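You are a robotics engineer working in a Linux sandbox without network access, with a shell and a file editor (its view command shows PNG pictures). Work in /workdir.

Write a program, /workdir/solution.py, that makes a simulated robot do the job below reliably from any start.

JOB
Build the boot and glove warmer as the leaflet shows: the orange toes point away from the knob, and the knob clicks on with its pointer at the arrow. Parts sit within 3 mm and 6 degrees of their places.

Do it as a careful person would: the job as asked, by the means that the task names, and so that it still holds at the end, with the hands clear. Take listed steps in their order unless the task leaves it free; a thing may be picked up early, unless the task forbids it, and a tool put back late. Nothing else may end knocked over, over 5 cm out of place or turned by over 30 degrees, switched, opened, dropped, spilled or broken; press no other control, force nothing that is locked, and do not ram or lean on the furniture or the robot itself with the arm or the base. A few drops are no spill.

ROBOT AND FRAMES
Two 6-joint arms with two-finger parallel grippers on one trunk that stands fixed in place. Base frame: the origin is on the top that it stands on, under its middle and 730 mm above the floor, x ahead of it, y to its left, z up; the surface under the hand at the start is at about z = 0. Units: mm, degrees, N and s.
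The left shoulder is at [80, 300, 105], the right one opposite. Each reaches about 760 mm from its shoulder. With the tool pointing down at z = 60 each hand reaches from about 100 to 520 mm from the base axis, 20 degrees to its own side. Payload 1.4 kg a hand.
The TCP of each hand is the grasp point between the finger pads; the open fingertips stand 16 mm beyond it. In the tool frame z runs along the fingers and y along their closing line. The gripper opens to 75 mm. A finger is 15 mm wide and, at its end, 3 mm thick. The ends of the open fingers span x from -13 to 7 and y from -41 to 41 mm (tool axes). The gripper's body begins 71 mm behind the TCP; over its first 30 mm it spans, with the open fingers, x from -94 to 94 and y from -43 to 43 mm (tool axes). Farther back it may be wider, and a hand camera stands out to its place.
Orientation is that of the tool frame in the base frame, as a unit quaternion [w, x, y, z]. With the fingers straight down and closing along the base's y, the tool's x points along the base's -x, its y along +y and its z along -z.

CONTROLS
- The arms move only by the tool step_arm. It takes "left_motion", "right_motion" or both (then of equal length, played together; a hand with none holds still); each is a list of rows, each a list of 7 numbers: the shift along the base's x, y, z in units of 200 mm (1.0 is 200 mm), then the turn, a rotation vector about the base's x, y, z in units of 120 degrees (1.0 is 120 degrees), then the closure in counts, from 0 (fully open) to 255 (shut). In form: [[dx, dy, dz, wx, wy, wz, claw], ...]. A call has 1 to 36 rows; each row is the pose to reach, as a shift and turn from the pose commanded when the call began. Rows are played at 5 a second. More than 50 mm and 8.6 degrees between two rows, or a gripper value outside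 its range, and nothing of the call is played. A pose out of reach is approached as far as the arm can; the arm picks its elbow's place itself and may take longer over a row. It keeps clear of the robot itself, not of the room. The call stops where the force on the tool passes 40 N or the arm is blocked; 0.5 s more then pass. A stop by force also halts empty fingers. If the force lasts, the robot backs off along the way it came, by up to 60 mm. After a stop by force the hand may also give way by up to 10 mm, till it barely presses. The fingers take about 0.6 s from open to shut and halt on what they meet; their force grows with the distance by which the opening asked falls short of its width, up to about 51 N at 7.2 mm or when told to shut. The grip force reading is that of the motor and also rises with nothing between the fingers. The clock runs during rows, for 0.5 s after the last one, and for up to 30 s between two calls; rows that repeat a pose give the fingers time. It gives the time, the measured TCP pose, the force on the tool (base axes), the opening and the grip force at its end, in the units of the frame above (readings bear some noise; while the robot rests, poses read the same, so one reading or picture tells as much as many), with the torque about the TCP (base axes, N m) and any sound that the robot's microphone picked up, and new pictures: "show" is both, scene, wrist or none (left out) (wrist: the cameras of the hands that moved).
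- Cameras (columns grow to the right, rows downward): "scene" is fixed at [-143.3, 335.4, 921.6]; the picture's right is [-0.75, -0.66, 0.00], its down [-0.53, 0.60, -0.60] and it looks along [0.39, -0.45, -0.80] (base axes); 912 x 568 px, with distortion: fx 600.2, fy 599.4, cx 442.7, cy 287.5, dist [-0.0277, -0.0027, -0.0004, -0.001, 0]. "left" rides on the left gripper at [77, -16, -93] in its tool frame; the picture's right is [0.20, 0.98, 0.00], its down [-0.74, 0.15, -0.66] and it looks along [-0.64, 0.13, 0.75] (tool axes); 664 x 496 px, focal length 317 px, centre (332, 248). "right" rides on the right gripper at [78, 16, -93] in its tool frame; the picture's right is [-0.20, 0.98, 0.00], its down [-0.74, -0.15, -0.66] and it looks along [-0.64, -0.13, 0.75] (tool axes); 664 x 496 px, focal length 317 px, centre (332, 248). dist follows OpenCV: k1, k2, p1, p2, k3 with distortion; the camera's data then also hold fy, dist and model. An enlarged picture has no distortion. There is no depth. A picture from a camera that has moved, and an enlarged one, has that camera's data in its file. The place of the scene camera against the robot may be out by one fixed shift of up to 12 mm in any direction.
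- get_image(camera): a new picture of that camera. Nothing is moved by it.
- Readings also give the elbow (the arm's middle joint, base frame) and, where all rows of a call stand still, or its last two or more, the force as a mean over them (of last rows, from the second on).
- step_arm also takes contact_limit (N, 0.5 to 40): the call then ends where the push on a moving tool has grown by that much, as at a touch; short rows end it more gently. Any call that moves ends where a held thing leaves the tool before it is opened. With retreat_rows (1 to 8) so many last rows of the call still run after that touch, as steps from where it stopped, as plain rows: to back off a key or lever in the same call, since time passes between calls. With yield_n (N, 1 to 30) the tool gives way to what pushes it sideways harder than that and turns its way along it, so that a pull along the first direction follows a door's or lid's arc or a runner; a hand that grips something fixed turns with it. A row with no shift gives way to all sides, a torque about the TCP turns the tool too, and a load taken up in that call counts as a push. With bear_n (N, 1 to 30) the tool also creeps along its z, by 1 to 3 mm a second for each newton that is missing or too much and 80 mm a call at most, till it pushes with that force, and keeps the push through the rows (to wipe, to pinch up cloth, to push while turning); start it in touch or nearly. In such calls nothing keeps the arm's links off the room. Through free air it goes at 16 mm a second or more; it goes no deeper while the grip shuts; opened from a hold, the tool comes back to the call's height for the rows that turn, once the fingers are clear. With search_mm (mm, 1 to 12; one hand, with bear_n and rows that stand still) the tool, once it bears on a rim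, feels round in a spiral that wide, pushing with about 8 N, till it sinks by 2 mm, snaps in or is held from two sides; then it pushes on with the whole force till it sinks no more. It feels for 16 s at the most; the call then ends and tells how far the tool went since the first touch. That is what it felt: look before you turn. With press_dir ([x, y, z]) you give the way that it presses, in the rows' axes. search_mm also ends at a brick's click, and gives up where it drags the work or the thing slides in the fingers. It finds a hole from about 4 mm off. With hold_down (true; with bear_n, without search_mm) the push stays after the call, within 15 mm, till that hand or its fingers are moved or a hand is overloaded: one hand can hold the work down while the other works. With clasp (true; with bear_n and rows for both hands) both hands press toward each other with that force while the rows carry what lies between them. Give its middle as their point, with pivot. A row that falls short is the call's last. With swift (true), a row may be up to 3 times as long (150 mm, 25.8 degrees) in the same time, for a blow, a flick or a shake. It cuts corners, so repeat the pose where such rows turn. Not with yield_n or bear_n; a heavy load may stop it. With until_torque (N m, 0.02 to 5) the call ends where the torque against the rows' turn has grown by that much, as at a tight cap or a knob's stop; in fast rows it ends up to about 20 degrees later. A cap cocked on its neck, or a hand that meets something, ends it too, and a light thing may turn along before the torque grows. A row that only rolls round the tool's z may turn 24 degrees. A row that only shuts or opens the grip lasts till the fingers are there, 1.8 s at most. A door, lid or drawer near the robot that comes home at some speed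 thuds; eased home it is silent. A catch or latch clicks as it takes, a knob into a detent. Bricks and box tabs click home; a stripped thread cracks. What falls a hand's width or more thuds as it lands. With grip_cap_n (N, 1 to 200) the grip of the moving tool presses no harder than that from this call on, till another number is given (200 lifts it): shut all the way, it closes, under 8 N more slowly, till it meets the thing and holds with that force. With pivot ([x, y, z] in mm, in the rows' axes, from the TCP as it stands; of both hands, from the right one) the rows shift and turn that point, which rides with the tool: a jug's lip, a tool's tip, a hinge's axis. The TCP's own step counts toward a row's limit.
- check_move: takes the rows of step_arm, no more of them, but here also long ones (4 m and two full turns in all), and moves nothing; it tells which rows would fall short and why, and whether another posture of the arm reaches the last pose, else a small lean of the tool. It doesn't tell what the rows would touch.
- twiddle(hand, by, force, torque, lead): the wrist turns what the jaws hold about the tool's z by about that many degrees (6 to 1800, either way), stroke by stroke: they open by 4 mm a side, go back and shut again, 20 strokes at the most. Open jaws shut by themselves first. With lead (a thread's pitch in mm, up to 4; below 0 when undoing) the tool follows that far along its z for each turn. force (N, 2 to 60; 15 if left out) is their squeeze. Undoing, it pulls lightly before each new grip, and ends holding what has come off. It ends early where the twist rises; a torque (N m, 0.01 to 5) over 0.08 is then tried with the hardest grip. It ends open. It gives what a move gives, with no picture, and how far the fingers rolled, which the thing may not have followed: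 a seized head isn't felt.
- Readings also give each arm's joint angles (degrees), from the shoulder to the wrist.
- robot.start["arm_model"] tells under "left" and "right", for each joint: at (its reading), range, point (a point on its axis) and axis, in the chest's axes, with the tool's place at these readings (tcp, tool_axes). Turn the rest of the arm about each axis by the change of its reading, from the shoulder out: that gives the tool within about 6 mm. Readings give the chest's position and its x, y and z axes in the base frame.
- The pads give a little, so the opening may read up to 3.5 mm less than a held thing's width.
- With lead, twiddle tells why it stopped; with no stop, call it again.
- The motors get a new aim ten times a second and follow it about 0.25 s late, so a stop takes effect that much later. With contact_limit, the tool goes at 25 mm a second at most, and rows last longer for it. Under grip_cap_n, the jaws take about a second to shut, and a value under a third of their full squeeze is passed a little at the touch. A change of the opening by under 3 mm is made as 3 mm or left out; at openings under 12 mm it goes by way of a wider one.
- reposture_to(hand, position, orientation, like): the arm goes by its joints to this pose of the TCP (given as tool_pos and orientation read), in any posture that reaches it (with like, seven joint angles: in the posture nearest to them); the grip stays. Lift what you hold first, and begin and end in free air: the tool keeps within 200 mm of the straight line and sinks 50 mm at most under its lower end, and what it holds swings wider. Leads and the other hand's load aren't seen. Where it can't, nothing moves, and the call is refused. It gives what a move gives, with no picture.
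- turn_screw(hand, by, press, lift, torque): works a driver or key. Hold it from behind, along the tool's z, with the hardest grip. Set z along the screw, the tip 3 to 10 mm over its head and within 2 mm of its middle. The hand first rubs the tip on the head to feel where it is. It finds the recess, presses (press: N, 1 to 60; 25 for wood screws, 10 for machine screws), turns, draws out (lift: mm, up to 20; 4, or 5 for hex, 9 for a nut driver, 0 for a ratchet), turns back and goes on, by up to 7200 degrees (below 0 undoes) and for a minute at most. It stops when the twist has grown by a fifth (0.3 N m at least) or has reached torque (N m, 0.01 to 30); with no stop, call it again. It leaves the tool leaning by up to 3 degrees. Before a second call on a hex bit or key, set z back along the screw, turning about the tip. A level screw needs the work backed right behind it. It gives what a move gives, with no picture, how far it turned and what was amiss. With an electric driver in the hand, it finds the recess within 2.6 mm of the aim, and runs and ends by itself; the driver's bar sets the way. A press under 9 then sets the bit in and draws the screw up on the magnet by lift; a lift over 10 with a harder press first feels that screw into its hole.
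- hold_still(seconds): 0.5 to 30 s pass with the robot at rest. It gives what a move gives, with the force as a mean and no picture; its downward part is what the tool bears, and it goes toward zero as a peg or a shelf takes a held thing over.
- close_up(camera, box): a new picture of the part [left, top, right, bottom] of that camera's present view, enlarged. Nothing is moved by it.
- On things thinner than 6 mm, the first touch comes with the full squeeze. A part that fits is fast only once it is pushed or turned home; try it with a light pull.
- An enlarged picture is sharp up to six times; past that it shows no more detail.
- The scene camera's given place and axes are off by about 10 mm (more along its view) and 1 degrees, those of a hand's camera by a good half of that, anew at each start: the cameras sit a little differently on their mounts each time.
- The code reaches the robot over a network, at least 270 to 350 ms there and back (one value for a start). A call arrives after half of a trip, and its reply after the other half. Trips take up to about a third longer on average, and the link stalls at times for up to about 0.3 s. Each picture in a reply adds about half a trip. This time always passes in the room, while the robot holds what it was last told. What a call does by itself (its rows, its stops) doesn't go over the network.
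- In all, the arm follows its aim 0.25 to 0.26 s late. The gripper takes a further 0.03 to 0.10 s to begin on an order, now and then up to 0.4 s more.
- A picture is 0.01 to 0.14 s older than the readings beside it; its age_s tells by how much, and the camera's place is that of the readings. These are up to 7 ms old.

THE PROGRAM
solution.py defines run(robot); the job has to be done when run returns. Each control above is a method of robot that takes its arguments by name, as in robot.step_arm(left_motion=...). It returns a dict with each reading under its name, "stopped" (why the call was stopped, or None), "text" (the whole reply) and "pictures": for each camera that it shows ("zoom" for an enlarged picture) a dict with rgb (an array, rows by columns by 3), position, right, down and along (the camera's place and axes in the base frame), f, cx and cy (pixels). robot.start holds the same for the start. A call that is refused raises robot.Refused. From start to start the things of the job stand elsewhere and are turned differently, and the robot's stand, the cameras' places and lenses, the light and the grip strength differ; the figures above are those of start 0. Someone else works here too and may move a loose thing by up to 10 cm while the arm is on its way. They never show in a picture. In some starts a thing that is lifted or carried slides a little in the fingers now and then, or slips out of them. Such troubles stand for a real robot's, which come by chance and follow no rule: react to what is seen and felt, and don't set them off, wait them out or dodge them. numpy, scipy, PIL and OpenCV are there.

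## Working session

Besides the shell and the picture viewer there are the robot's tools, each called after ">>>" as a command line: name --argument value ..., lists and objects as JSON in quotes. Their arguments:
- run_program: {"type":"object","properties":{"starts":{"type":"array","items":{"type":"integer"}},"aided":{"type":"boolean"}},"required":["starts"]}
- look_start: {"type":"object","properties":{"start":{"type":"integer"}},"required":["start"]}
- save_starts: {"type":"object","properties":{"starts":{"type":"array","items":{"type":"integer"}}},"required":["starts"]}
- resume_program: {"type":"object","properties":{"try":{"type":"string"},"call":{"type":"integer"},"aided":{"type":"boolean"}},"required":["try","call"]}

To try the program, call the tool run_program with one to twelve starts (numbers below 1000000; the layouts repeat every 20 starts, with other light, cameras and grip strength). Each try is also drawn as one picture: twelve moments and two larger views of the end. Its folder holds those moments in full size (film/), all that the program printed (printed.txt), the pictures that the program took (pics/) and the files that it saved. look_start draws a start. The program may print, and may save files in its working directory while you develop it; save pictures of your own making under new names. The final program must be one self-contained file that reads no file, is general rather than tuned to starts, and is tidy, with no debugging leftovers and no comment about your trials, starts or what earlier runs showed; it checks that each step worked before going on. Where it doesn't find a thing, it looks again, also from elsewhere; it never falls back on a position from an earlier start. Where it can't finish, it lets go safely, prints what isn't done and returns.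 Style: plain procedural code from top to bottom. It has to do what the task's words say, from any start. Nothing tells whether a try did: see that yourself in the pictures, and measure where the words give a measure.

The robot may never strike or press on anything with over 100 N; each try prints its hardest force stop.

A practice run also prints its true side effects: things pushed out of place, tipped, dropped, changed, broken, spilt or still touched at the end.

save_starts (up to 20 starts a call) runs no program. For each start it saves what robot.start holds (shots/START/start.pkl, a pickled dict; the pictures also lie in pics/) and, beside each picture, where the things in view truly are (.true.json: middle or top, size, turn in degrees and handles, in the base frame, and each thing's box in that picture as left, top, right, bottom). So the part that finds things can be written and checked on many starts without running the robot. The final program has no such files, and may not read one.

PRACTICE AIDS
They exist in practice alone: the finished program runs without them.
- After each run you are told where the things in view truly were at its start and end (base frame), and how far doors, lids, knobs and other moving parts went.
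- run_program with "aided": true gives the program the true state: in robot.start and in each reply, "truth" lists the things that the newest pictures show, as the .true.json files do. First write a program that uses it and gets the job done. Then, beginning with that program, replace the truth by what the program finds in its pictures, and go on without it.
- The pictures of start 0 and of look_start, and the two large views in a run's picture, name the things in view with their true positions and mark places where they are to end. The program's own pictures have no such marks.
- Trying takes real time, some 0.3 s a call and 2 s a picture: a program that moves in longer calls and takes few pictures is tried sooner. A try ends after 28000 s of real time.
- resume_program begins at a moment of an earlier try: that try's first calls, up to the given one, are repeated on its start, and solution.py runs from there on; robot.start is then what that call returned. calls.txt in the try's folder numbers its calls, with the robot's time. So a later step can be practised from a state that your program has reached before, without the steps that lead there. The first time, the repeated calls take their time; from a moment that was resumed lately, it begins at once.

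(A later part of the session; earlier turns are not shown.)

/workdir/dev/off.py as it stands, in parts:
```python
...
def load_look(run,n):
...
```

>>> run_program --starts '[141,142,144,155,156,157,158,159]'

```text
start 141: the program ran to its end; ended at 882 s after 451 calls; force stops 0; side effects: none; picture: runs/028_start141/film.png
truly, at the start (base frame, mm): short tube middle [390.0, 13.0, 44.0], turned 14.0 degrees; short tube middle [419.0, -163.0, 44.0], turned -103.0 degrees; short tube middle [459.0, -415.0, 44.0], turned 51.0 degrees; short tube middle [361.0, -311.0, 44.0], turned 15.0 degrees; long tube middle [282.0, 190.0, 59.0], turned -126.0 degrees; boot nozzle middle [451.0, 161.0, 28.0], turned -128.0 degrees; glove nozzle middle [130.0, 47.0, 32.0], turned 7.0 degrees; long tube middle [195.0, -308.0, 59.0], turned 138.0 degrees; boot nozzle middle [328.0, -470.0, 28.0], turned -29.0 degrees; glove nozzle middle [81.0, -77.0, 32.0], turned -53.0 degrees; air filter middle [254.0, 78.0, 36.0], turned 3.0 degrees; timer knob middle [266.0, -325.0, 9.0], turned 132.0 degrees; work glove box middle [400.0, 495.0, 40.0], turned -92.0 degrees; warmer base middle [255.0, -100.0, 39.0], turned -90.0 degrees; filter rest middle [254.0, 78.0, 9.0], turned 3.0 degrees; leaflet middle [617.0, -109.0, 133.0], turned -89.0 degrees
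truly, at the end (base frame, mm): short tube middle [220.0, -197.0, 104.0], turned -1.0 degrees; short tube middle [297.0, -45.0, 104.0], turned -134.0 degrees; short tube middle [219.0, -3.0, 104.0], turned 126.0 degrees; short tube middle [297.0, -155.0, 104.0], turned 46.0 degrees; long tube middle [297.0, -45.0, 189.0], turned -141.0 degrees; boot nozzle middle [312.0, -45.0, 258.0], turned -91.0 degrees; glove nozzle middle [219.0, -4.0, 162.0], turned -22.0 degrees; long tube middle [297.0, -154.0, 189.0], turned -162.0 degrees; boot nozzle middle [313.0, -154.0, 258.0], turned -90.0 degrees; glove nozzle middle [220.0, -197.0, 162.0], turned -158.0 degrees; air filter middle [252.0, -101.0, 51.0], turned -90.0 degrees; timer knob middle [209.0, -100.0, 69.0], turned -90.0 degrees; snow boot box middle [400.0, -695.0, 60.0], turned -88.0 degrees
The warmer is built.
done 12 calls 451 looks 126 real 1371 s cpu 127

start 142: the program ran to its end; ended at 744 s after 426 calls; force stops 0; side effects: none; picture: runs/028_start142/film.png
truly, at the start (base frame, mm): short tube middle [404.0, 294.0, 44.0], turned 81.0 degrees; short tube middle [217.0, 679.0, 44.0], turned -66.0 degrees; short tube middle [411.0, -25.0, 44.0], turned -18.0 degrees; short tube middle [149.0, 16.0, 44.0], turned 116.0 degrees; long tube middle [403.0, 390.0, 59.0], turned 35.0 degrees; glove nozzle middle [137.0, 764.0, 32.0], turned 75.0 degrees; long tube middle [294.0, 54.0, 59.0], turned 125.0 degrees; boot nozzle middle [313.0, -113.0, 28.0], turned 89.0 degrees; glove nozzle middle [399.0, 142.0, 32.0], turned 47.0 degrees; air filter middle [82.0, 436.0, 36.0], turned 11.0 degrees; timer knob middle [175.0, 99.0, 9.0], turned 175.0 degrees; warmer base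 middle [255.0, 300.0, 39.0], turned -90.0 degrees; leaflet middle [587.0, 265.0, 133.0], turned -81.0 degrees; snow boot box middle [401.0, -295.0, 60.0], turned -88.0 degrees; filter rest middle [82.0, 436.0, 9.0], turned 11.0 degrees
truly, at the end (base frame, mm): short tube middle [219.0, 397.0, 104.0], turned -143.0 degrees; short tube middle [297.0, 246.0, 104.0], turned -156.0 degrees; short tube middle [219.0, 203.0, 104.0], turned 28.0 degrees; short tube middle [298.0, 355.0, 104.0], turned -153.0 degrees; long tube middle [298.0, 355.0, 189.0], turned 80.0 degrees; boot nozzle middle [313.0, 245.0, 258.0], turned -91.0 degrees; glove nozzle middle [220.0, 203.0, 162.0], turned -29.0 degrees; long tube middle [298.0, 246.0, 189.0], turned 155.0 degrees; boot nozzle middle [313.0, 355.0, 258.0], turned -91.0 degrees; glove nozzle middle [220.0, 397.0, 162.0], turned 77.0 degrees; air filter middle [251.0, 300.0, 51.0], turned -90.0 degrees; timer knob middle [209.0, 300.0, 69.0], turned -92.0 degrees; filter rest middle [82.0, 436.0, 9.0], turned 11.0 degrees
The warmer is built.
done 12 calls 426 looks 122 real 1136 s cpu 67

start 144: the program ran to its end; ended at 819 s after 436 calls; force stops 0; side effects: none; picture: runs/028_start144/film.png
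truly, at the start (base frame, mm): short tube middle [354.0, 310.0, 44.0], turned -138.0 degrees; short tube middle [91.0, 48.0, 44.0], turned 92.0 degrees; short tube middle [296.0, -140.0, 44.0], turned 43.0 degrees; short tube middle [80.0, -147.0, 44.0], turned -71.0 degrees; long tube middle [418.0, 174.0, 59.0], turned -75.0 degrees; boot nozzle middle [152.0, 416.0, 28.0], turned 159.0 degrees; glove nozzle middle [31.0, 153.0, 32.0], turned -118.0 degrees; long tube middle [156.0, -326.0, 59.0], turned 166.0 degrees; boot nozzle middle [421.0, -141.0, 28.0], turned 57.0 degrees; glove nozzle middle [195.0, -227.0, 32.0], turned -124.0 degrees; air filter middle [205.0, 241.0, 36.0], turned 27.0 degrees; timer knob middle [458.0, 62.0, 9.0], turned 145.0 degrees; filter rest middle [205.0, 241.0, 9.0], turned 27.0 degrees; snow boot box middle [400.0, -545.0, 60.0], turned -88.0 degrees; leaflet middle [628.0, 127.0, 133.0], turned -90.0 degrees; warmer base middle [255.0, 50.0, 39.0], turned -90.0 degrees
truly, at the end (base frame, mm): short tube middle [219.0, 147.0, 104.0], turned 177.0 degrees; short tube middle [219.0, -47.0, 104.0], turned 137.0 degrees; short tube middle [297.0, -5.0, 104.0], turned 58.0 degrees; short tube middle [297.0, 106.0, 104.0], turned 5.0 degrees; long tube middle [298.0, -5.0, 189.0], turned -104.0 degrees; boot nozzle middle [313.0, -4.0, 258.0], turned -89.0 degrees; glove nozzle middle [220.0, 148.0, 162.0], turned -178.0 degrees; long tube middle [297.0, 105.0, 189.0], turned -135.0 degrees; boot nozzle middle [312.0, 105.0, 258.0], turned -89.0 degrees; glove nozzle middle [220.0, -48.0, 162.0], turned -109.0 degrees; work glove box middle [400.0, 645.0, 40.0], turned -92.0 degrees
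long tube: the left arm was held up on its way
The warmer is built.
done 12 calls 436 looks 126 real 1276 s cpu 79

start 155: the program ran to its end; ended at 721 s after 390 calls; force stops 0; side effects: none; picture: runs/028_start155/film.png
truly, at the start (base frame, mm): short tube middle [459.0, 318.0, 44.0], turned 152.0 degrees; short tube middle [390.0, 529.0, 44.0], turned 45.0 degrees; short tube middle [400.0, -233.0, 44.0], turned 110.0 degrees; short tube middle [480.0, 55.0, 44.0], turned 178.0 degrees; long tube middle [425.0, 191.0, 59.0], turned 23.0 degrees; boot nozzle middle [127.0, 528.0, 28.0], turned 67.0 degrees; glove nozzle middle [235.0, 566.0, 32.0], turned 171.0 degrees; long tube middle [191.0, 16.0, 59.0], turned 144.0 degrees; boot nozzle middle [258.0, -214.0, 28.0], turned -118.0 degrees; glove nozzle middle [226.0, -118.0, 32.0], turned 16.0 degrees; air filter middle [197.0, 391.0, 36.0], turned -20.0 degrees; timer knob middle [372.0, 55.0, 9.0], turned -164.0 degrees; warmer base middle [255.0, 200.0, 39.0], turned -90.0 degrees; snow boot box middle [402.0, -400.0, 60.0], turned -87.0 degrees; filter rest middle [197.0, 391.0, 9.0], turned -20.0 degrees; leaflet middle [630.0, 192.0, 133.0], turned -92.0 degrees
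truly, at the end (base frame, mm): short tube middle [297.0, 145.0, 104.0], turned -134.0 degrees; short tube middle [297.0, 255.0, 104.0], turned 0.0 degrees; short tube middle [219.0, 103.0, 104.0], turned 141.0 degrees; short tube middle [219.0, 297.0, 104.0], turned -120.0 degrees; long tube middle [298.0, 256.0, 189.0], turned 83.0 degrees; boot nozzle middle [312.0, 146.0, 258.0], turned -90.0 degrees; glove nozzle middle [219.0, 102.0, 162.0], turned 51.0 degrees; long tube middle [297.0, 146.0, 189.0], turned 129.0 degrees; boot nozzle middle [313.0, 255.0, 258.0], turned -91.0 degrees; glove nozzle middle [220.0, 297.0, 162.0], turned 75.0 degrees; air filter middle [251.0, 200.0, 52.0], turned -90.0 degrees; timer knob middle [209.0, 200.0, 69.0], turned -90.0 degrees; filter rest middle [197.0, 390.0, 9.0], turned -20.0 degrees; work glove box middle [400.0, 795.0, 40.0], turned -92.0 degrees
The warmer is built.
done 12 calls 390 looks 109 real 1052 s cpu 54

start 156: the program ran to its end; ended at 775 s after 425 calls; force stops 0; side effects: none; picture: runs/028_start156/film.png
truly, at the start (base frame, mm): short tube middle [105.0, 88.0, 44.0], turned -52.0 degrees; short tube middle [334.0, 224.0, 44.0], turned -65.0 degrees; short tube middle [212.0, -445.0, 44.0], turned -72.0 degrees; short tube middle [460.0, -489.0, 44.0], turned -166.0 degrees; long tube middle [224.0, 124.0, 59.0], turned 81.0 degrees; boot nozzle middle [63.0, -123.0, 28.0], turned 25.0 degrees; glove nozzle middle [389.0, -166.0, 32.0], turned 145.0 degrees; long tube middle [314.0, -404.0, 59.0], turned 133.0 degrees; boot nozzle middle [355.0, -544.0, 28.0], turned 86.0 degrees; glove nozzle middle [395.0, -256.0, 32.0], turned 5.0 degrees; air filter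 middle [249.0, -26.0, 36.0], turned 9.0 degrees; timer knob middle [179.0, -587.0, 9.0], turned 21.0 degrees; work glove box middle [400.0, 395.0, 40.0], turned -92.0 degrees; snow boot box middle [400.0, -795.0, 60.0], turned -88.0 degrees; flower pot middle [680.0, 420.0, 60.0], turned -90.0 degrees; filter rest middle [249.0, -26.0, 9.0], turned 9.0 degrees
truly, at the end (base frame, mm): short tube middle [298.0, -145.0, 104.0], turned -113.0 degrees; short tube middle [219.0, -297.0, 104.0], turned 176.0 degrees; short tube middle [298.0, -255.0, 104.0], turned 5.0 degrees; short tube middle [219.0, -103.0, 104.0], turned -91.0 degrees; long tube middle [298.0, -145.0, 189.0], turned 36.0 degrees; boot nozzle middle [313.0, -145.0, 258.0], turned -90.0 degrees; glove nozzle middle [219.0, -103.0, 162.0], turned 160.0 degrees; long tube middle [298.0, -255.0, 189.0], turned 148.0 degrees; boot nozzle middle [313.0, -255.0, 258.0], turned -90.0 degrees; glove nozzle middle [220.0, -297.0, 162.0], turned -40.0 degrees; air filter middle [251.0, -200.0, 51.0], turned 90.0 degrees; timer knob middle [209.0, -200.0, 69.0], turned -89.0 degrees; snow boot box middle [400.0, -795.0, 60.0], turned -88.0 degrees
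The warmer is built.
done 12 calls 425 looks 122 real 1227 s cpu 76

start 157: the program ran to its end; ended at 762 s after 419 calls; force stops 0; side effects: none; picture: runs/028_start157/film.png
truly, at the start (base frame, mm): short tube middle [453.0, 258.0, 44.0], turned 21.0 degrees; short tube middle [148.0, 471.0, 44.0], turned 129.0 degrees; short tube middle [407.0, -57.0, 44.0], turned -45.0 degrees; short tube middle [188.0, -205.0, 44.0], turned -146.0 degrees; long tube middle [406.0, 84.0, 59.0], turned -121.0 degrees; boot nozzle middle [321.0, 318.0, 28.0], turned -43.0 degrees; glove nozzle middle [414.0, 376.0, 32.0], turned -95.0 degrees; long tube middle [193.0, -115.0, 59.0], turned 160.0 degrees; boot nozzle middle [86.0, 110.0, 28.0], turned 105.0 degrees; glove nozzle middle [358.0, -301.0, 32.0], turned -120.0 degrees; air filter middle [206.0, 294.0, 36.0], turned 14.0 degrees; timer knob middle [82.0, -57.0, 9.0], turned -174.0 degrees; snow boot box middle [400.0, -495.0, 60.0], turned -88.0 degrees; filter rest middle [206.0, 294.0, 9.0], turned 14.0 degrees; warmer base middle [255.0, 100.0, 39.0], turned -90.0 degrees; leaflet middle [594.0, -13.0, 133.0], turned -95.0 degrees
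truly, at the end (base frame, mm): short tube middle [297.0, 45.0, 104.0], turned -69.0 degrees; short tube middle [297.0, 155.0, 104.0], turned 24.0 degrees; short tube middle [219.0, 3.0, 104.0], turned -90.0 degrees; short tube middle [219.0, 197.0, 104.0], turned -102.0 degrees; long tube middle [297.0, 155.0, 189.0], turned -76.0 degrees; boot nozzle middle [312.0, 155.0, 258.0], turned -90.0 degrees; glove nozzle middle [219.0, 197.0, 162.0], turned -125.0 degrees; long tube middle [297.0, 45.0, 189.0], turned -170.0 degrees; boot nozzle middle [312.0, 46.0, 258.0], turned -90.0 degrees; glove nozzle middle [219.0, 3.0, 162.0], turned -61.0 degrees; air filter middle [251.0, 100.0, 51.0], turned -90.0 degrees; timer knob middle [209.0, 100.0, 69.0], turned -90.0 degrees; work glove box middle [400.0, 695.0, 40.0], turned -92.0 degrees; snow boot box middle [400.0, -495.0, 60.0], turned -88.0 degrees
The warmer is built.
done 12 calls 419 looks 122 real 1204 s cpu 76

start 158: the program ran to its end; ended at 719 s after 385 calls; force stops 0; side effects: none; picture: runs/028_start158/film.png
truly, at the start (base frame, mm): short tube middle [191.0, 149.0, 44.0], turned -44.0 degrees; short tube middle [414.0, 31.0, 44.0], turned 165.0 degrees; short tube middle [158.0, -561.0, 44.0], turned -65.0 degrees; short tube middle [113.0, -676.0, 44.0], turned -85.0 degrees; long tube middle [208.0, 6.0, 59.0], turned 164.0 degrees; boot nozzle middle [107.0, 92.0, 28.0], turned -23.0 degrees; glove nozzle middle [325.0, -104.0, 32.0], turned 150.0 degrees; long tube middle [12.0, -432.0, 59.0], turned 142.0 degrees; boot nozzle middle [336.0, -352.0, 28.0], turned -170.0 degrees; glove nozzle middle [165.0, -433.0, 32.0], turned 13.0 degrees; air filter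 middle [51.0, -109.0, 36.0], turned 4.0 degrees; timer knob middle [340.0, -538.0, 9.0], turned 84.0 degrees; work glove box middle [350.0, 345.0, 40.0], turned -92.0 degrees; leaflet middle [506.0, -374.0, 133.0], turned -89.0 degrees; warmer base middle [205.0, -250.0, 39.0], turned -90.0 degrees; flower pot middle [630.0, 370.0, 60.0], turned -90.0 degrees
truly, at the end (base frame, mm): short tube middle [169.0, -347.0, 104.0], turned -159.0 degrees; short tube middle [247.0, -195.0, 104.0], turned 41.0 degrees; short tube middle [247.0, -305.0, 104.0], turned 17.0 degrees; long tube middle [248.0, -195.0, 189.0], turned 135.0 degrees; boot nozzle middle [263.0, -195.0, 258.0], turned -90.0 degrees; glove nozzle middle [168.0, -154.0, 162.0], turned -165.0 degrees; long tube middle [248.0, -305.0, 189.0], turned -53.0 degrees; boot nozzle middle [263.0, -305.0, 258.0], turned -90.0 degrees; glove nozzle middle [168.0, -347.0, 162.0], turned 116.0 degrees; timer knob middle [159.0, -250.0, 69.0], turned -90.0 degrees; snow boot box middle [350.0, -845.0, 60.0], turned -88.0 degrees
The warmer is built.
done 12 calls 385 looks 116 real 1116 s cpu 75

start 159: the program ran to its end; ended at 737 s after 391 calls; force stops 0; side effects: none; picture: runs/028_start159/film.png
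truly, at the start (base frame, mm): short tube middle [404.0, 286.0, 44.0], turned -89.0 degrees; short tube middle [125.0, 105.0, 44.0], turned 65.0 degrees; short tube middle [195.0, -365.0, 44.0], turned 56.0 degrees; short tube middle [163.0, -206.0, 44.0], turned -45.0 degrees; long tube middle [397.0, 147.0, 59.0], turned 102.0 degrees; boot nozzle middle [0.0, 152.0, 28.0], turned -127.0 degrees; glove nozzle middle [453.0, 377.0, 32.0], turned 148.0 degrees; long tube middle [415.0, 77.0, 59.0], turned -97.0 degrees; boot nozzle middle [433.0, -262.0, 28.0], turned 11.0 degrees; glove nozzle middle [393.0, 2.0, 32.0], turned -160.0 degrees; timer knob middle [307.0, -296.0, 9.0], turned 99.0 degrees; filter rest middle [226.0, 212.0, 9.0], turned 4.0 degrees; snow boot box middle [400.0, -595.0, 60.0], turned -88.0 degrees; work glove box middle [400.0, 595.0, 40.0], turned -92.0 degrees; leaflet middle [612.0, -39.0, 133.0], turned -82.0 degrees; warmer base middle [255.0, 0.0, 39.0], turned -90.0 degrees
truly, at the end (base frame, mm): short tube middle [219.0, 97.0, 104.0], turned -150.0 degrees; short tube middle [297.0, 55.0, 104.0], turned 169.0 degrees; short tube middle [219.0, -97.0, 104.0], turned 176.0 degrees; short tube middle [297.0, -55.0, 104.0], turned -1.0 degrees; long tube middle [297.0, 55.0, 189.0], turned 116.0 degrees; boot nozzle middle [312.0, 55.0, 258.0], turned -90.0 degrees; glove nozzle middle [219.0, -97.0, 162.0], turned 72.0 degrees; long tube middle [297.0, -55.0, 189.0], turned -127.0 degrees; boot nozzle middle [312.0, -55.0, 258.0], turned -90.0 degrees; glove nozzle middle [220.0, 97.0, 162.0], turned 154.0 degrees; air filter middle [251.0, 0.0, 51.0], turned -90.0 degrees; timer knob middle [209.0, 0.0, 69.0], turned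 -90.0 degrees; snow boot box middle [400.0, -595.0, 60.0], turned -88.0 degrees; work glove box middle [400.0, 595.0, 40.0], turned -92.0 degrees
The warmer is built.
done 12 calls 391 looks 109 real 1068 s cpu 60
```

```bash
cd /workdir; export OMP_NUM_THREADS=1; python3 tmp/odd.py 028 2>&1 | cut -c1-200 | head -50; grep -h "SEATED \(filter\|knob\)" runs/028_start144/trace.txt runs/028_start158/trace.txt; ls runs/028_start144/film
```

```text
start141 | look*1 ; c58:filter 8→32.6 ; look*3 ; PICK c363 boot right at [ 261 -529 47] tilt 90 $57 STANCE 0.0 w56 ; PICK c389 boot left at [373 207 292] tilt -42 $31 STANCE 0.0 w42 | done 12 calls 45
start142 |  | done 12 calls 426 looks 122 real 1136 s 
start144 | look*2 ; c56:filter 8→30.2 ; TROUBLE c301 the left arm was held up on its way | done 12 calls 436 looks 126 real 1276 s 
start155 | c52:filter 8→39.3 ; c53:filter 12→3.2 ; look*1 | done 12 calls 390 looks 109 real 1052 s 
start156 |  | done 12 calls 425 looks 122 real 1227 s 
start157 |  | done 12 calls 419 looks 122 real 1204 s 
start158 | look*1 | done 12 calls 385 looks 116 real 1116 s 
start159 | look*1 ; c90:knob 8→0.5 | done 12 calls 391 looks 109 real 1068 s 
SEATED filter [ 0.1  0.1  1.2 -0.3  0.7 -0.1] 1.00/32 
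SEATED knob [-0.1  0.5  1.3 -0.1  0.  -0.3] 0.96/26 
SEATED filter [ 0.2  0.   0.1 -0.2 -0.3 -0.1] 1.00/34 
SEATED knob [ 0.1  0.1  1.3 -0.1  0.2  0.3] 1.00/27 
00_0s.png
01_28s.png
02_101s.png
03_129s.png
04_160s.png
05_200s.png
06_277s.png
07_346s.png
08_430s.png
09_531s.png
10_729s.png
11_819s.png
```

View /workdir/runs/028_start144/film.png

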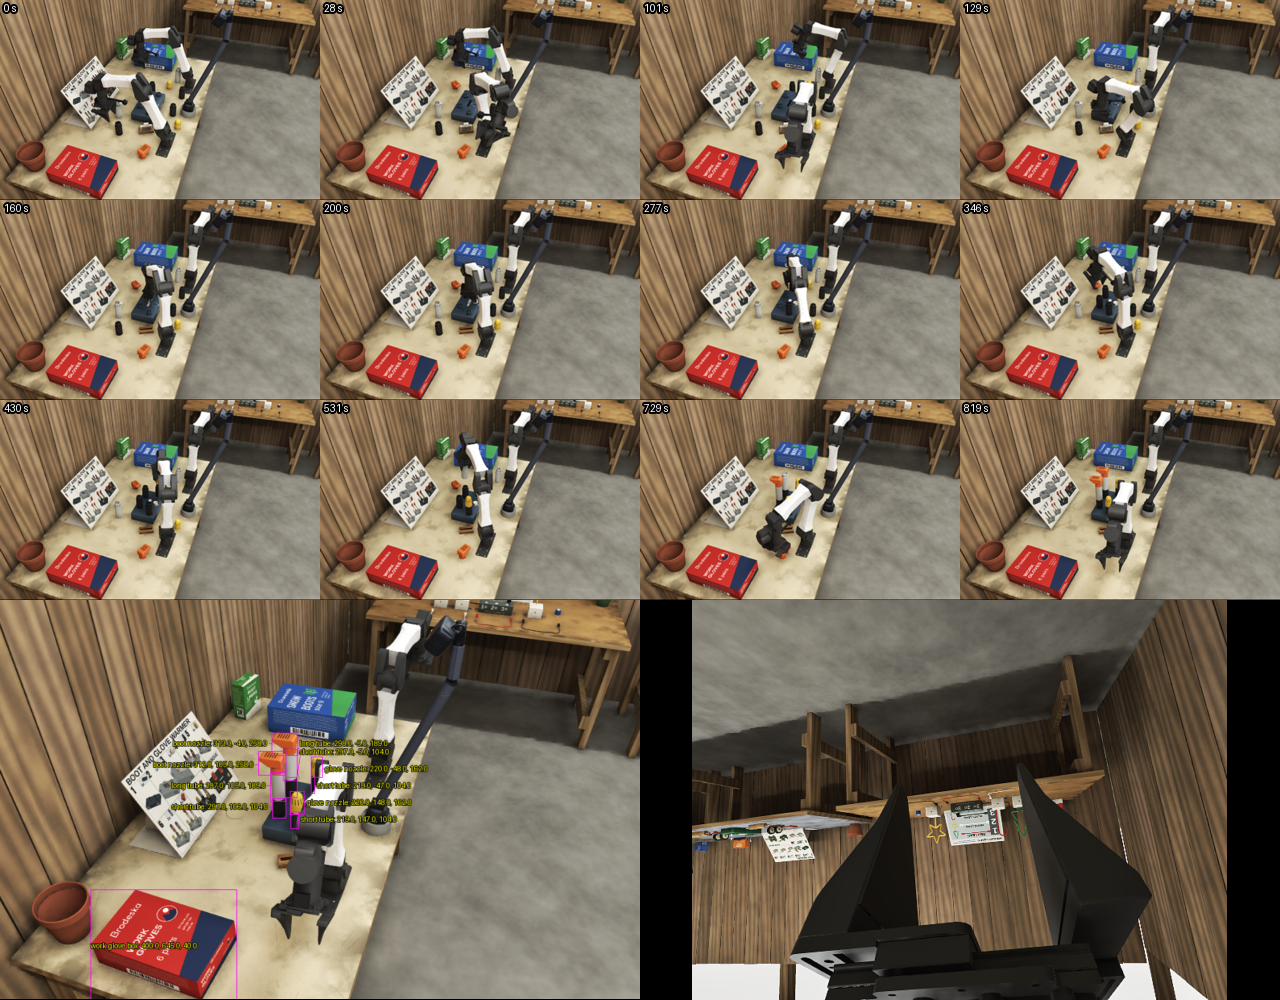

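```bash
cd /workdir && export OMP_NUM_THREADS=1; grep -B9 -A5 "TROUBLE" runs/028_start144/trace.txt | cut -c1-260; echo; grep -B7 -A3 "TROUBLE c219" runs/027_start120/trace.txt | cut -c1-260; python3 - <<'E'
import sys;sys.path.insert(0,'dev')
from off import *
ims=[load_look(r,n)[1].rgb[...,::-1] for r,n in (('028_start144',126),('028_start144',82),('028_start158',116),('028_start158',70))]
cv2.imwrite('tmp/b.png',np.vstack([np.hstack(ims[:2]),np.hstack(ims[2:])]))
E
```

```text
  c294 t556.8 l n1 [ 161.9 -328.   124.6]  F [ 1.7 -3.3  0.7] w 63.9   
  c295 t558.0 l n1 [ 162.7 -328.1  132.3]  F [ 2.9 -8.5  2. ] w 63.9   
  c296 t559.1 l n1 [ 162.8 -327.9  131.3]  F [ 1.2 -1.5  1. ] w 63.9   
 LOOK 88 0.2s seen ['lo'] shares 0.91/75 play [-0.02  0.02  0.01 -0.    0.    0.03] unsure []
  c297 t560.9 l n4 [ 163.9 -327.2   91.1]  F [-3.1  7.2 -1.7] w 63.9   left hand out of reach, approached as far as the arm can: row 3 (row 3: the arm would meet the other arm; short by 7.0 mm and 0.0 degrees)
  c298 t562.0 l n2 [ 162.8 -327.6   91.4]  F [-0.6  0.2 -1.1] w 63.9   left hand out of reach, approached as far as the arm can: row 1 (row 1: the arm would meet the other arm; short by 9.0 mm and 0.0 degrees)
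  c299 t563.0 l n2 [ 162.8 -327.6   91.4]  F [-0.2  0.9  0. ] w 63.9   left hand out of reach, approached as far as the arm can: row 1 (row 1: the arm would meet the other arm; short by 10.0 mm and 0.0 degrees)
  c300 t564.1 l n2 [ 162.8 -327.6   91.4]  F [ 0.3  0.6 -0.4] w 63.9   left hand out of reach, approached as far as the arm can: row 1 (row 1: the arm would meet the other arm; short by 10.0 mm and 0.0 degrees)
  c301 t565.1 l n2 [ 162.8 -327.6   91.4]  F [-0.6 -0.3 -0.2] w 63.9   left hand out of reach, approached as far as the arm can: row 1 (row 1: the arm would meet the other arm; short by 10.0 mm and 0.0 degrees)
TROUBLE c301 the left arm was held up on its way
CHOOSE_PICK c301 long tube
  (0.1s)
PICK c301 long tube left at [ 163 -327    0] tilt 66 $16
  c302 t566.6 l n2 [ 162.3 -329.   154.1]  F [-0.3  1.  -3.2] w 63.9   
  c303 t567.6 l n1 [ 162.3 -329.   153.4]  F [-0.1  1.  -1.2] w 63.9   

   held slip [ 2.3  0.1 -0.  -0.1 -0.3  0.2] in base [-38.4 -96.1  84. ] axis [ 0.2 -0.5] head -15.1 est-true [ 5.6 -3.  -0. ] true [216.0, -296.0, 128.0] yaw -115.0 tilt 1
   base [ 259.1 -202.2    0.5] est-true [ 4.1 -2.2  1.9] true [255.0, -200.0, 39.0] yaw -90.0 tilt 0
  c215 t422.8 l n2 [ 223.8 -302.1  136. ] part [-36.9 -98.4  84.1] F [ 0.7 -1.   0.6] w 40.6   
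  c216 t424.0 l n2 [ 223.8 -301.2  129.5] part [-36.8 -97.2  77.7] F [ 0.6 -0.7 -0.5] w 40.6   
  c217 t425.3 l n2 [ 224.6 -300.7  130.5] part [-36.  -97.   78.6] F [ 1.5 -8.4  0.9] w 40.6   
  c218 t426.4 l n1 [ 224.3 -299.9  129.7] part [-36.4 -96.   77.8] F [ 0.1  0.6 -2.3] w 40.6   
  c219 t427.6 l n2 [ 225.1 -301.6  138.8] part [-35.2 -98.4  86.9] F [ 0.2  0.6 -0.7] w 40.6   
TROUBLE c219 the left arm was held up on its way
CHOOSE_SEAT c219 
  (0.0s)
PUSH_HOME c219 short tube [-36. -97.  60.]
```

View /workdir/tmp/b.png

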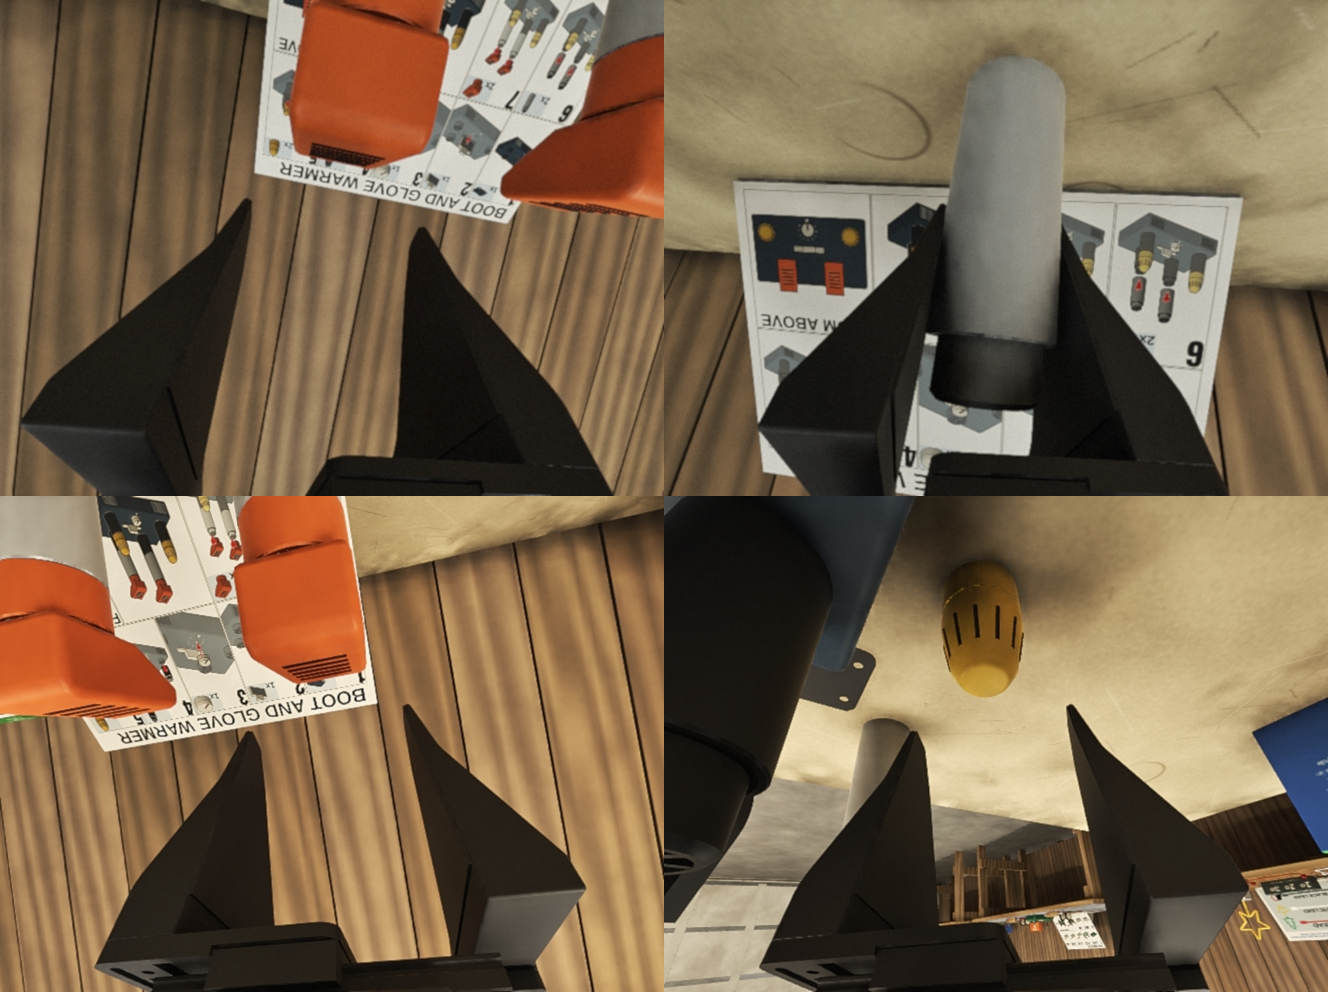

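```bash
cd /workdir && cat src/a_geom.py; awk 'length>120{print FILENAME":"FNR": "$0}' src/[a-f]_*.py; python3 -m pyflakes dev/lib.py 2>&1 | head
```

```text
"""Build the boot and glove warmer in the order of its leaflet.

The hand cameras survey the table and are calibrated on the fingers and on the things they see.
Each part is then measured where it stands, gripped, measured again in the hand, lined up over
its seat, pushed home and checked. Units are mm, degrees and N; poses are 4 x 4 matrices, and
most functions of poses and joint angles also take arrays of them.
"""
from types import SimpleNamespace

import cv2
import numpy as np
from scipy.linalg import block_diag
from scipy.sparse.csgraph import dijkstra
from scipy.spatial import cKDTree
from scipy.spatial.transform import Rotation


class Trouble(Exception):
    """A step did not work, but may be tried again."""


class Failure(Exception):
    """The job can't be finished."""


# ---------------------------------------------------------------- poses

def rotation(axis, angle):
    c, s = np.cos(np.radians(angle)), np.sin(np.radians(angle))
    i, j = (axis + 1) % 3, (axis + 2) % 3
    T = np.zeros(np.shape(angle) + (4, 4))
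    T[..., axis, axis] = T[..., 3, 3] = 1
    T[..., i, i], T[..., i, j], T[..., j, i], T[..., j, j] = c, -s, s, c
    return T


def rot_x(angle):
    return rotation(0, angle)


def rot_y(angle):
    return rotation(1, angle)


def rot_z(angle):
    return rotation(2, angle)


def shift(x, y, z):
    T = np.zeros(np.broadcast(x, y, z).shape + (4, 4)) + np.eye(4)
    T[..., 0, 3], T[..., 1, 3], T[..., 2, 3] = x, y, z
    return T


def pose(axes, position):
    T = np.eye(4)
    T[:3, :3], T[:3, 3] = axes, position
    return T


def inverse(T):
    return np.linalg.inv(T)


def apply(T, points):
    if np.ndim(points) == 1:
        return T[..., :3, :3] @ points + T[..., :3, 3]
    return np.asarray(points) @ T[..., :3, :3].swapaxes(-1, -2) + T[..., None, :3, 3]


def from_twist(twist):
    """Pose from six numbers: a shift and a rotation vector."""
    T = shift(twist[..., 0], twist[..., 1], twist[..., 2])
    T[..., :3, :3] = Rotation.from_rotvec(twist[..., 3:], degrees=True).as_matrix()
    return T


def to_twist(T):
    return np.concatenate([T[..., :3, 3], Rotation.from_matrix(T[..., :3, :3]).as_rotvec(degrees=True)], axis=-1)


def gap(A, B):
    """Distance and angle between two poses."""
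    cosine = (np.sum(A[..., :3, :3] * B[..., :3, :3], axis=(-1, -2)) - 1) / 2
    return np.linalg.norm(A[..., :3, 3] - B[..., :3, 3], axis=-1), np.degrees(np.arccos(np.clip(cosine, -1, 1)))


def heading(T):
    return np.degrees(np.arctan2(T[1, 0], T[0, 0]))


def lean(T):
    return np.degrees(np.arccos(np.clip(T[..., 2, 2], -1, 1)))


# ---------------------------------------------------------------- the arms

SIDE = {'left': -1.0, 'right': 1.0}
OTHER = {'left': 'right', 'right': 'left'}
JOINT_LOW = np.array([-148.0, -88, 2, -88, 2, -118])
JOINT_HIGH = np.array([173.0, 118, 158, 88, 178, 118])
TOOL_DOWN = rot_y(180)
UPPER_ARM, FOREARM, WRIST = 264.0, (245.0, 60.0), 74.0
TOOL_OFFSET = np.array([44.0, 0, 166.3])


def arm_origin(hand):
    return np.array([60.0, -300 * SIDE[hand], 104.9])


def link_poses(hand, q):
    """Frames of the six links and of the tool."""
    s, q = SIDE[hand], np.moveaxis(q, -1, 0)
    frames = [shift(*arm_origin(hand)) @ rot_z(s * q[0])]
    for step in (shift(20, 0, 0) @ rot_y(q[1]),
                 shift(0, 0, UPPER_ARM) @ rot_y(q[2] - 90),
                 shift(FOREARM[0], 0, FOREARM[1]) @ rot_y(q[3] - 90),
                 shift(0, 0, -WRIST) @ rot_x(s * (90 - q[4])),
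                 rot_z(-s * q[5]),
                 TOOL_DOWN @ shift(*TOOL_OFFSET)):
        frames.append(frames[-1] @ step)
    return frames


def tool_pose(hand, q):
    return link_poses(hand, q)[-1]


def solve_joints(hand, T):
    """Elbow-up joint angles for a tool pose, with NaN among them if it is too far away."""
    s = SIDE[hand]
    wrist = apply(T, -TOOL_OFFSET) - arm_origin(hand)
    yaw = np.arctan2(wrist[..., 1], wrist[..., 0])
    M = rot_z(-np.degrees(yaw)) @ T @ TOOL_DOWN
    pitch = np.arctan2(M[..., 0, 2], M[..., 2, 2])
    side = np.arcsin(-np.clip(M[..., 1, 2], -1, 1))
    roll = np.arctan2(M[..., 1, 0], M[..., 1, 1])
    x = np.hypot(wrist[..., 0], wrist[..., 1]) - 20 + WRIST * np.sin(pitch)
    z = wrist[..., 2] + WRIST * np.cos(pitch)
    a, b, d = UPPER_ARM, np.hypot(*FOREARM), np.hypot(x, z)
    d = np.where((d > 20) & (d < a + b - 3), d, np.nan)
    shoulder = np.arctan2(x, z) - np.arccos((a * a + d * d - b * b) / (2 * a * d))
    elbow = np.arccos((d * d - a * a - b * b) / (2 * a * b)) + np.arctan2(FOREARM[1], FOREARM[0])
    return np.degrees(np.stack([s * yaw, shoulder, elbow, pitch - shoulder - elbow + np.pi,
                                np.pi / 2 - s * side, -s * roll], axis=-1))


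def gravity_torques(q):
    """Torques of the arm's own weight about its joints, in N m."""
    upper, fore, wrist = np.moveaxis(np.radians(np.cumsum(q[..., 1:4], axis=-1) - (0, 90, 180)), -1, 0)
    loads = np.stack([8.2 * np.sin(upper), 4.8 * np.cos(fore - 0.26), -1.5 * np.sin(wrist)], axis=-1)
    return loads @ np.array([[0, 1, 0, 0, 0, 0], [0, 1, 1, 0, 0, 0], [0, 1, 1, 1, 0, 0]])


def sensitivity(model, state, used):
    """Change of the model's pose, as a twist, with each of the used entries of the state."""
    A = np.zeros((6, len(state)))
    A[:, used] = to_twist(inverse(model(state)) @ model(state + 0.01 * np.eye(len(state))[used])).T / 0.01
    return A


def read_joints(reply, hand):
    """Joint angles, refined by the finer reading of the tool's pose."""
    w, x, y, z = reply[hand + '_orientation']
    q = np.delete(np.array(reply[hand + '_joint angles'], float), 2)
    miss = to_twist(inverse(tool_pose(hand, q)) @ pose(Rotation.from_quat([x, y, z, w]).as_matrix(), reply[hand + '_tool_pos']))
    A = sensitivity(lambda angles: tool_pose(hand, angles), q, np.arange(6))
    return q + np.linalg.solve(A.T @ A + np.eye(6), A.T @ miss)


def camera_mount(hand):
    s = SIDE[hand]
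    axes = np.array([[-0.2035 * s, 0.979, 0], [-0.7385, -0.1535 * s, -0.6565], [-0.643, -0.1335 * s, 0.754]])
    return pose(Rotation.from_matrix(axes.T).as_matrix(), (77.0, 16.0 * s, -93.0))


# ---------------------------------------------------------------- calibration
# One state vector holds five groups of six numbers for each arm: the joints' offsets, scale errors
# and sag under load, and the errors in the mounts of the arm and of its camera. After them come
# the place and heading of each thing on the table.

MOUNT = {hand: camera_mount(hand) for hand in SIDE}
ARM_STATE = {'left': slice(0, 30), 'right': slice(30, 60)}
ARM_MEAN = np.ravel([[0] * 6, [0] * 6, [0, 0.2, 0.03, 0.45, 0, 0], [0, 0, 0, 0, -0.3, 0], [0] * 6])
ARM_SPREAD = np.ravel([[0.8, 0.8, 0.8, 2, 2, 4], [0.5] * 6, [0.01, 0.2, 0.1, 0.4, 0.01, 0.01],
                       [9, 6, 4, 0.3, 0.5, 0.01], [4, 4, 8, 0.6, 0.6, 0.6]])
JOINT_PLAY = np.array([0.12, 0.08, 0.08, 0.15, 0.15, 0.15])


def joint_errors(state, hand, q):
    arm = state[..., ARM_STATE[hand]]
    return arm[..., :6] + arm[..., 6:12] * (q - (0, 0, 90, 0, 90, 0)) / 100 + arm[..., 12:18] * gravity_torques(q)


def arm_error(state, hand):
    origin = arm_origin(hand)
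    return shift(*origin) @ from_twist(state[..., ARM_STATE[hand]][..., 18:24]) @ shift(*-origin)


def true_links(state, hand, q):
    """Where the links and the tool truly are at these joint readings."""
    error = arm_error(state, hand)
    return [error @ T for T in link_poses(hand, q + joint_errors(state, hand, q))]


def true_tool(state, hand, q):
    return true_links(state, hand, q)[-1]


def true_mount(state, hand):
    return MOUNT[hand] @ from_twist(state[..., ARM_STATE[hand]][..., 24:])


def true_camera(state, hand, q):
    return true_tool(state, hand, q) @ true_mount(state, hand)


def joints_for(state, hand, T):
    """Joint readings at which the tool truly has the pose T."""
    q = solve_joints(hand, inverse(arm_error(state, hand)) @ T)
    return q - joint_errors(state, hand, q - joint_errors(state, hand, q))


def joint_room(q):
    """Degrees left to the nearest joint limit."""
    return np.nan_to_num(np.minimum(q - JOINT_LOW, JOINT_HIGH - q).min(-1), nan=-99)


def thing_pose(state, thing):
    x, y, turn = np.moveaxis(state[..., thing.slot], -1, 0)
    return shift(x, y, 0) @ rot_z(turn) @ thing.stance


src/a_geom.py:166:     miss = to_twist(inverse(tool_pose(hand, q)) @ pose(Rotation.from_quat([x, y, z, w]).as_matrix(), reply[hand + '_tool_pos']))
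src/b_models.py:81:     return SimpleNamespace(pieces=pieces, points=points, marks=np.vstack([np.zeros((0, 10)), *marks]), low=points.min(0),
src/b_models.py:119:     marks += [mark([(-75.2, y + 1.65, 15.7), (-75.2, y - 1.65, 15.7), (-75.2, y - 1.65, 48.1), (-75.2, y + 1.65, 48.1)], 1, 20)
src/b_models.py:158: FINGER_FRONT = [(6.9, 2.6, 15.6), (6.8, 5, 3.1), (6.9, 7.4, -11.1), (7.2, 10.4, -19.2), (7.1, 16.7, -33.9), (7.1, 19.6, -41)]
src/b_models.py:162:     [(7, 0, -11), (7, 7.5, -11), (-28, 0, -11), (-28, 6, -11), (9, 0, -41), (9, 20, -41), (-56, 0, -41), (-56, 15, -41)],
src/b_models.py:163:     [(9, 0, -41), (9, 20, -41), (-56, 0, -41), (-56, 15, -41), (14, 0, -66), (14, 22, -66), (-78, 0, -66), (-78, 22, -66)]]
src/c_vision.py:319:         return shades(sample(view.image, project(view, apply(T @ frames, np.c_[radii, 0 * radii, 18 + 0 * radii]))))[..., 1]
src/d_detect.py:8: PALETTE = {'table': [(-0.9, 0.08, 0.09), (-0.45, 0.05, 0.06), (-0.1, 0.01, 0.02), (0.15, -0.01, -0.03), (0.3, -0.03, -0.06)],
src/d_detect.py:12:            'orange': [(-1.6, 0.74, 0.4), (-0.75, 0.72, 0.46), (-0.45, 0.57, 0.39), (-0.15, 0.42, 0.31), (0.1, 0.3, 0.18)],
src/d_detect.py:69:         distances.append(np.min([np.linalg.norm(grid - shade, axis=-1) for shade in samples], axis=0) + np.maximum(too_white, 0) / 200)
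src/d_detect.py:258:         alike = [option[1] == kind and option[0] > 0.75 * score and np.linalg.norm(option[3] - middle) < 25 for option in found]
src/d_detect.py:259:         taken = [body for thing in job.things if not thing.unsure or thing not in known for body in thing_bodies(job, thing)]
src/d_detect.py:269:     clear = points[(points[:, 2] > 20) & (np.linalg.norm(points, axis=1) < 640) & in_picture(view, project(view, points))]
src/e_motion.py:90:         return np.concatenate([apply(links[-1], balls[:, :3])] + [apply(links[link], [at]) for link, at, _ in ARM_BALLS], axis=1)
src/e_motion.py:96:     room = np.minimum(room - 5, room_around(scene, centres(true_links(job.state, hand, q)).reshape(-1, 3)).reshape(room.shape))
src/e_motion.py:143:     nodes = [start, goal] + [q for end in (start, goal) for rise in (50, 120, 210) for q in raised_joints(job, hand, end, rise)]
src/e_motion.py:155:         graph[first, second] = (40 + lengths) * (1 + 25 * np.exp(-gaps.min(2) / 12).mean(0)) * np.all(gaps > allowed, axis=(0, 2))
src/e_motion.py:246:         if np.linalg.norm((apply(now, point) - apply(T, point)) * (1, 1, 0.4)) < within and gap(now, T)[1] < 0.5 + within:
src/e_motion.py:298:         promise += 100 * np.exp(-np.hypot(x - hint[0], y - hint[1]) / 60) + 4 * (np.hypot(x - hint[0], y - hint[1]) < 300)
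src/f_task.py:26:                          + grips(shift(0, 0, 55), 30, [0], [-108, -90, -72, -60, -54, -48, 48, 54, 60, 72, 90, 108], 13),
src/f_task.py:31:     'short tube': part_facts(grips(shift(0, 0, 50), 42, [0], TILTS), AROUND, 18, seats_at(FRONT_SEATS + REAR_SEATS, DECK)),
src/f_task.py:32:     'glove nozzle': part_facts(grips(shift(0, 0, 20), 42, [0], TILTS) + grips(shift(0, 0, 20), 42, [0], TILTS, 12, penalty=14),
src/f_task.py:46: CRAMPED = [(3, 0), (0, 0)] + [(margin, side * skew) for margin, skew in ((0, 8), (0, 16), (0, 27), (-12, 27)) for side in (1, -1)]
src/f_task.py:54:     """The tool's pose so high over a grip. With a skew it leans sideways by so many degrees and comes from that side."""
src/f_task.py:156:             options.append(SimpleNamespace(cost=costs[best], thing=thing, hand=hand, hold=inverse(place) @ tools[0, best],
src/f_task.py:162:     """Among things of one kind, the pick that leads to a seat most easily: directly, by way of the table, or cramped."""
src/f_task.py:171:         plan = min((best_pick(job, things, ahead, margin, skew) for margin, skew in CRAMPED), key=lambda option: option.cost)
src/f_task.py:191:     costs, tools = station_costs(job, held.hand, held.kind, places, inverse(held.pose)[None], np.array([held.width]), scene, 0.5)
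src/f_task.py:229:         reach(job, hand, approach(thing_pose(job.state, thing) @ hold, height, plan.skew), 1.5 + 0.06 * abs(plan.skew), 15)
src/f_task.py:488:                           gripping=dict.fromkeys(SIDE, False), seats={kind: list(part.seats) for kind, part in PARTS.items()},
src/f_task.py:489:                           refused={hand: np.zeros((0, 6)) for hand in SIDE}, hints=[], searched=np.zeros(MAP_CELLS), heard='',
python3.13: No module named pyflakes
```

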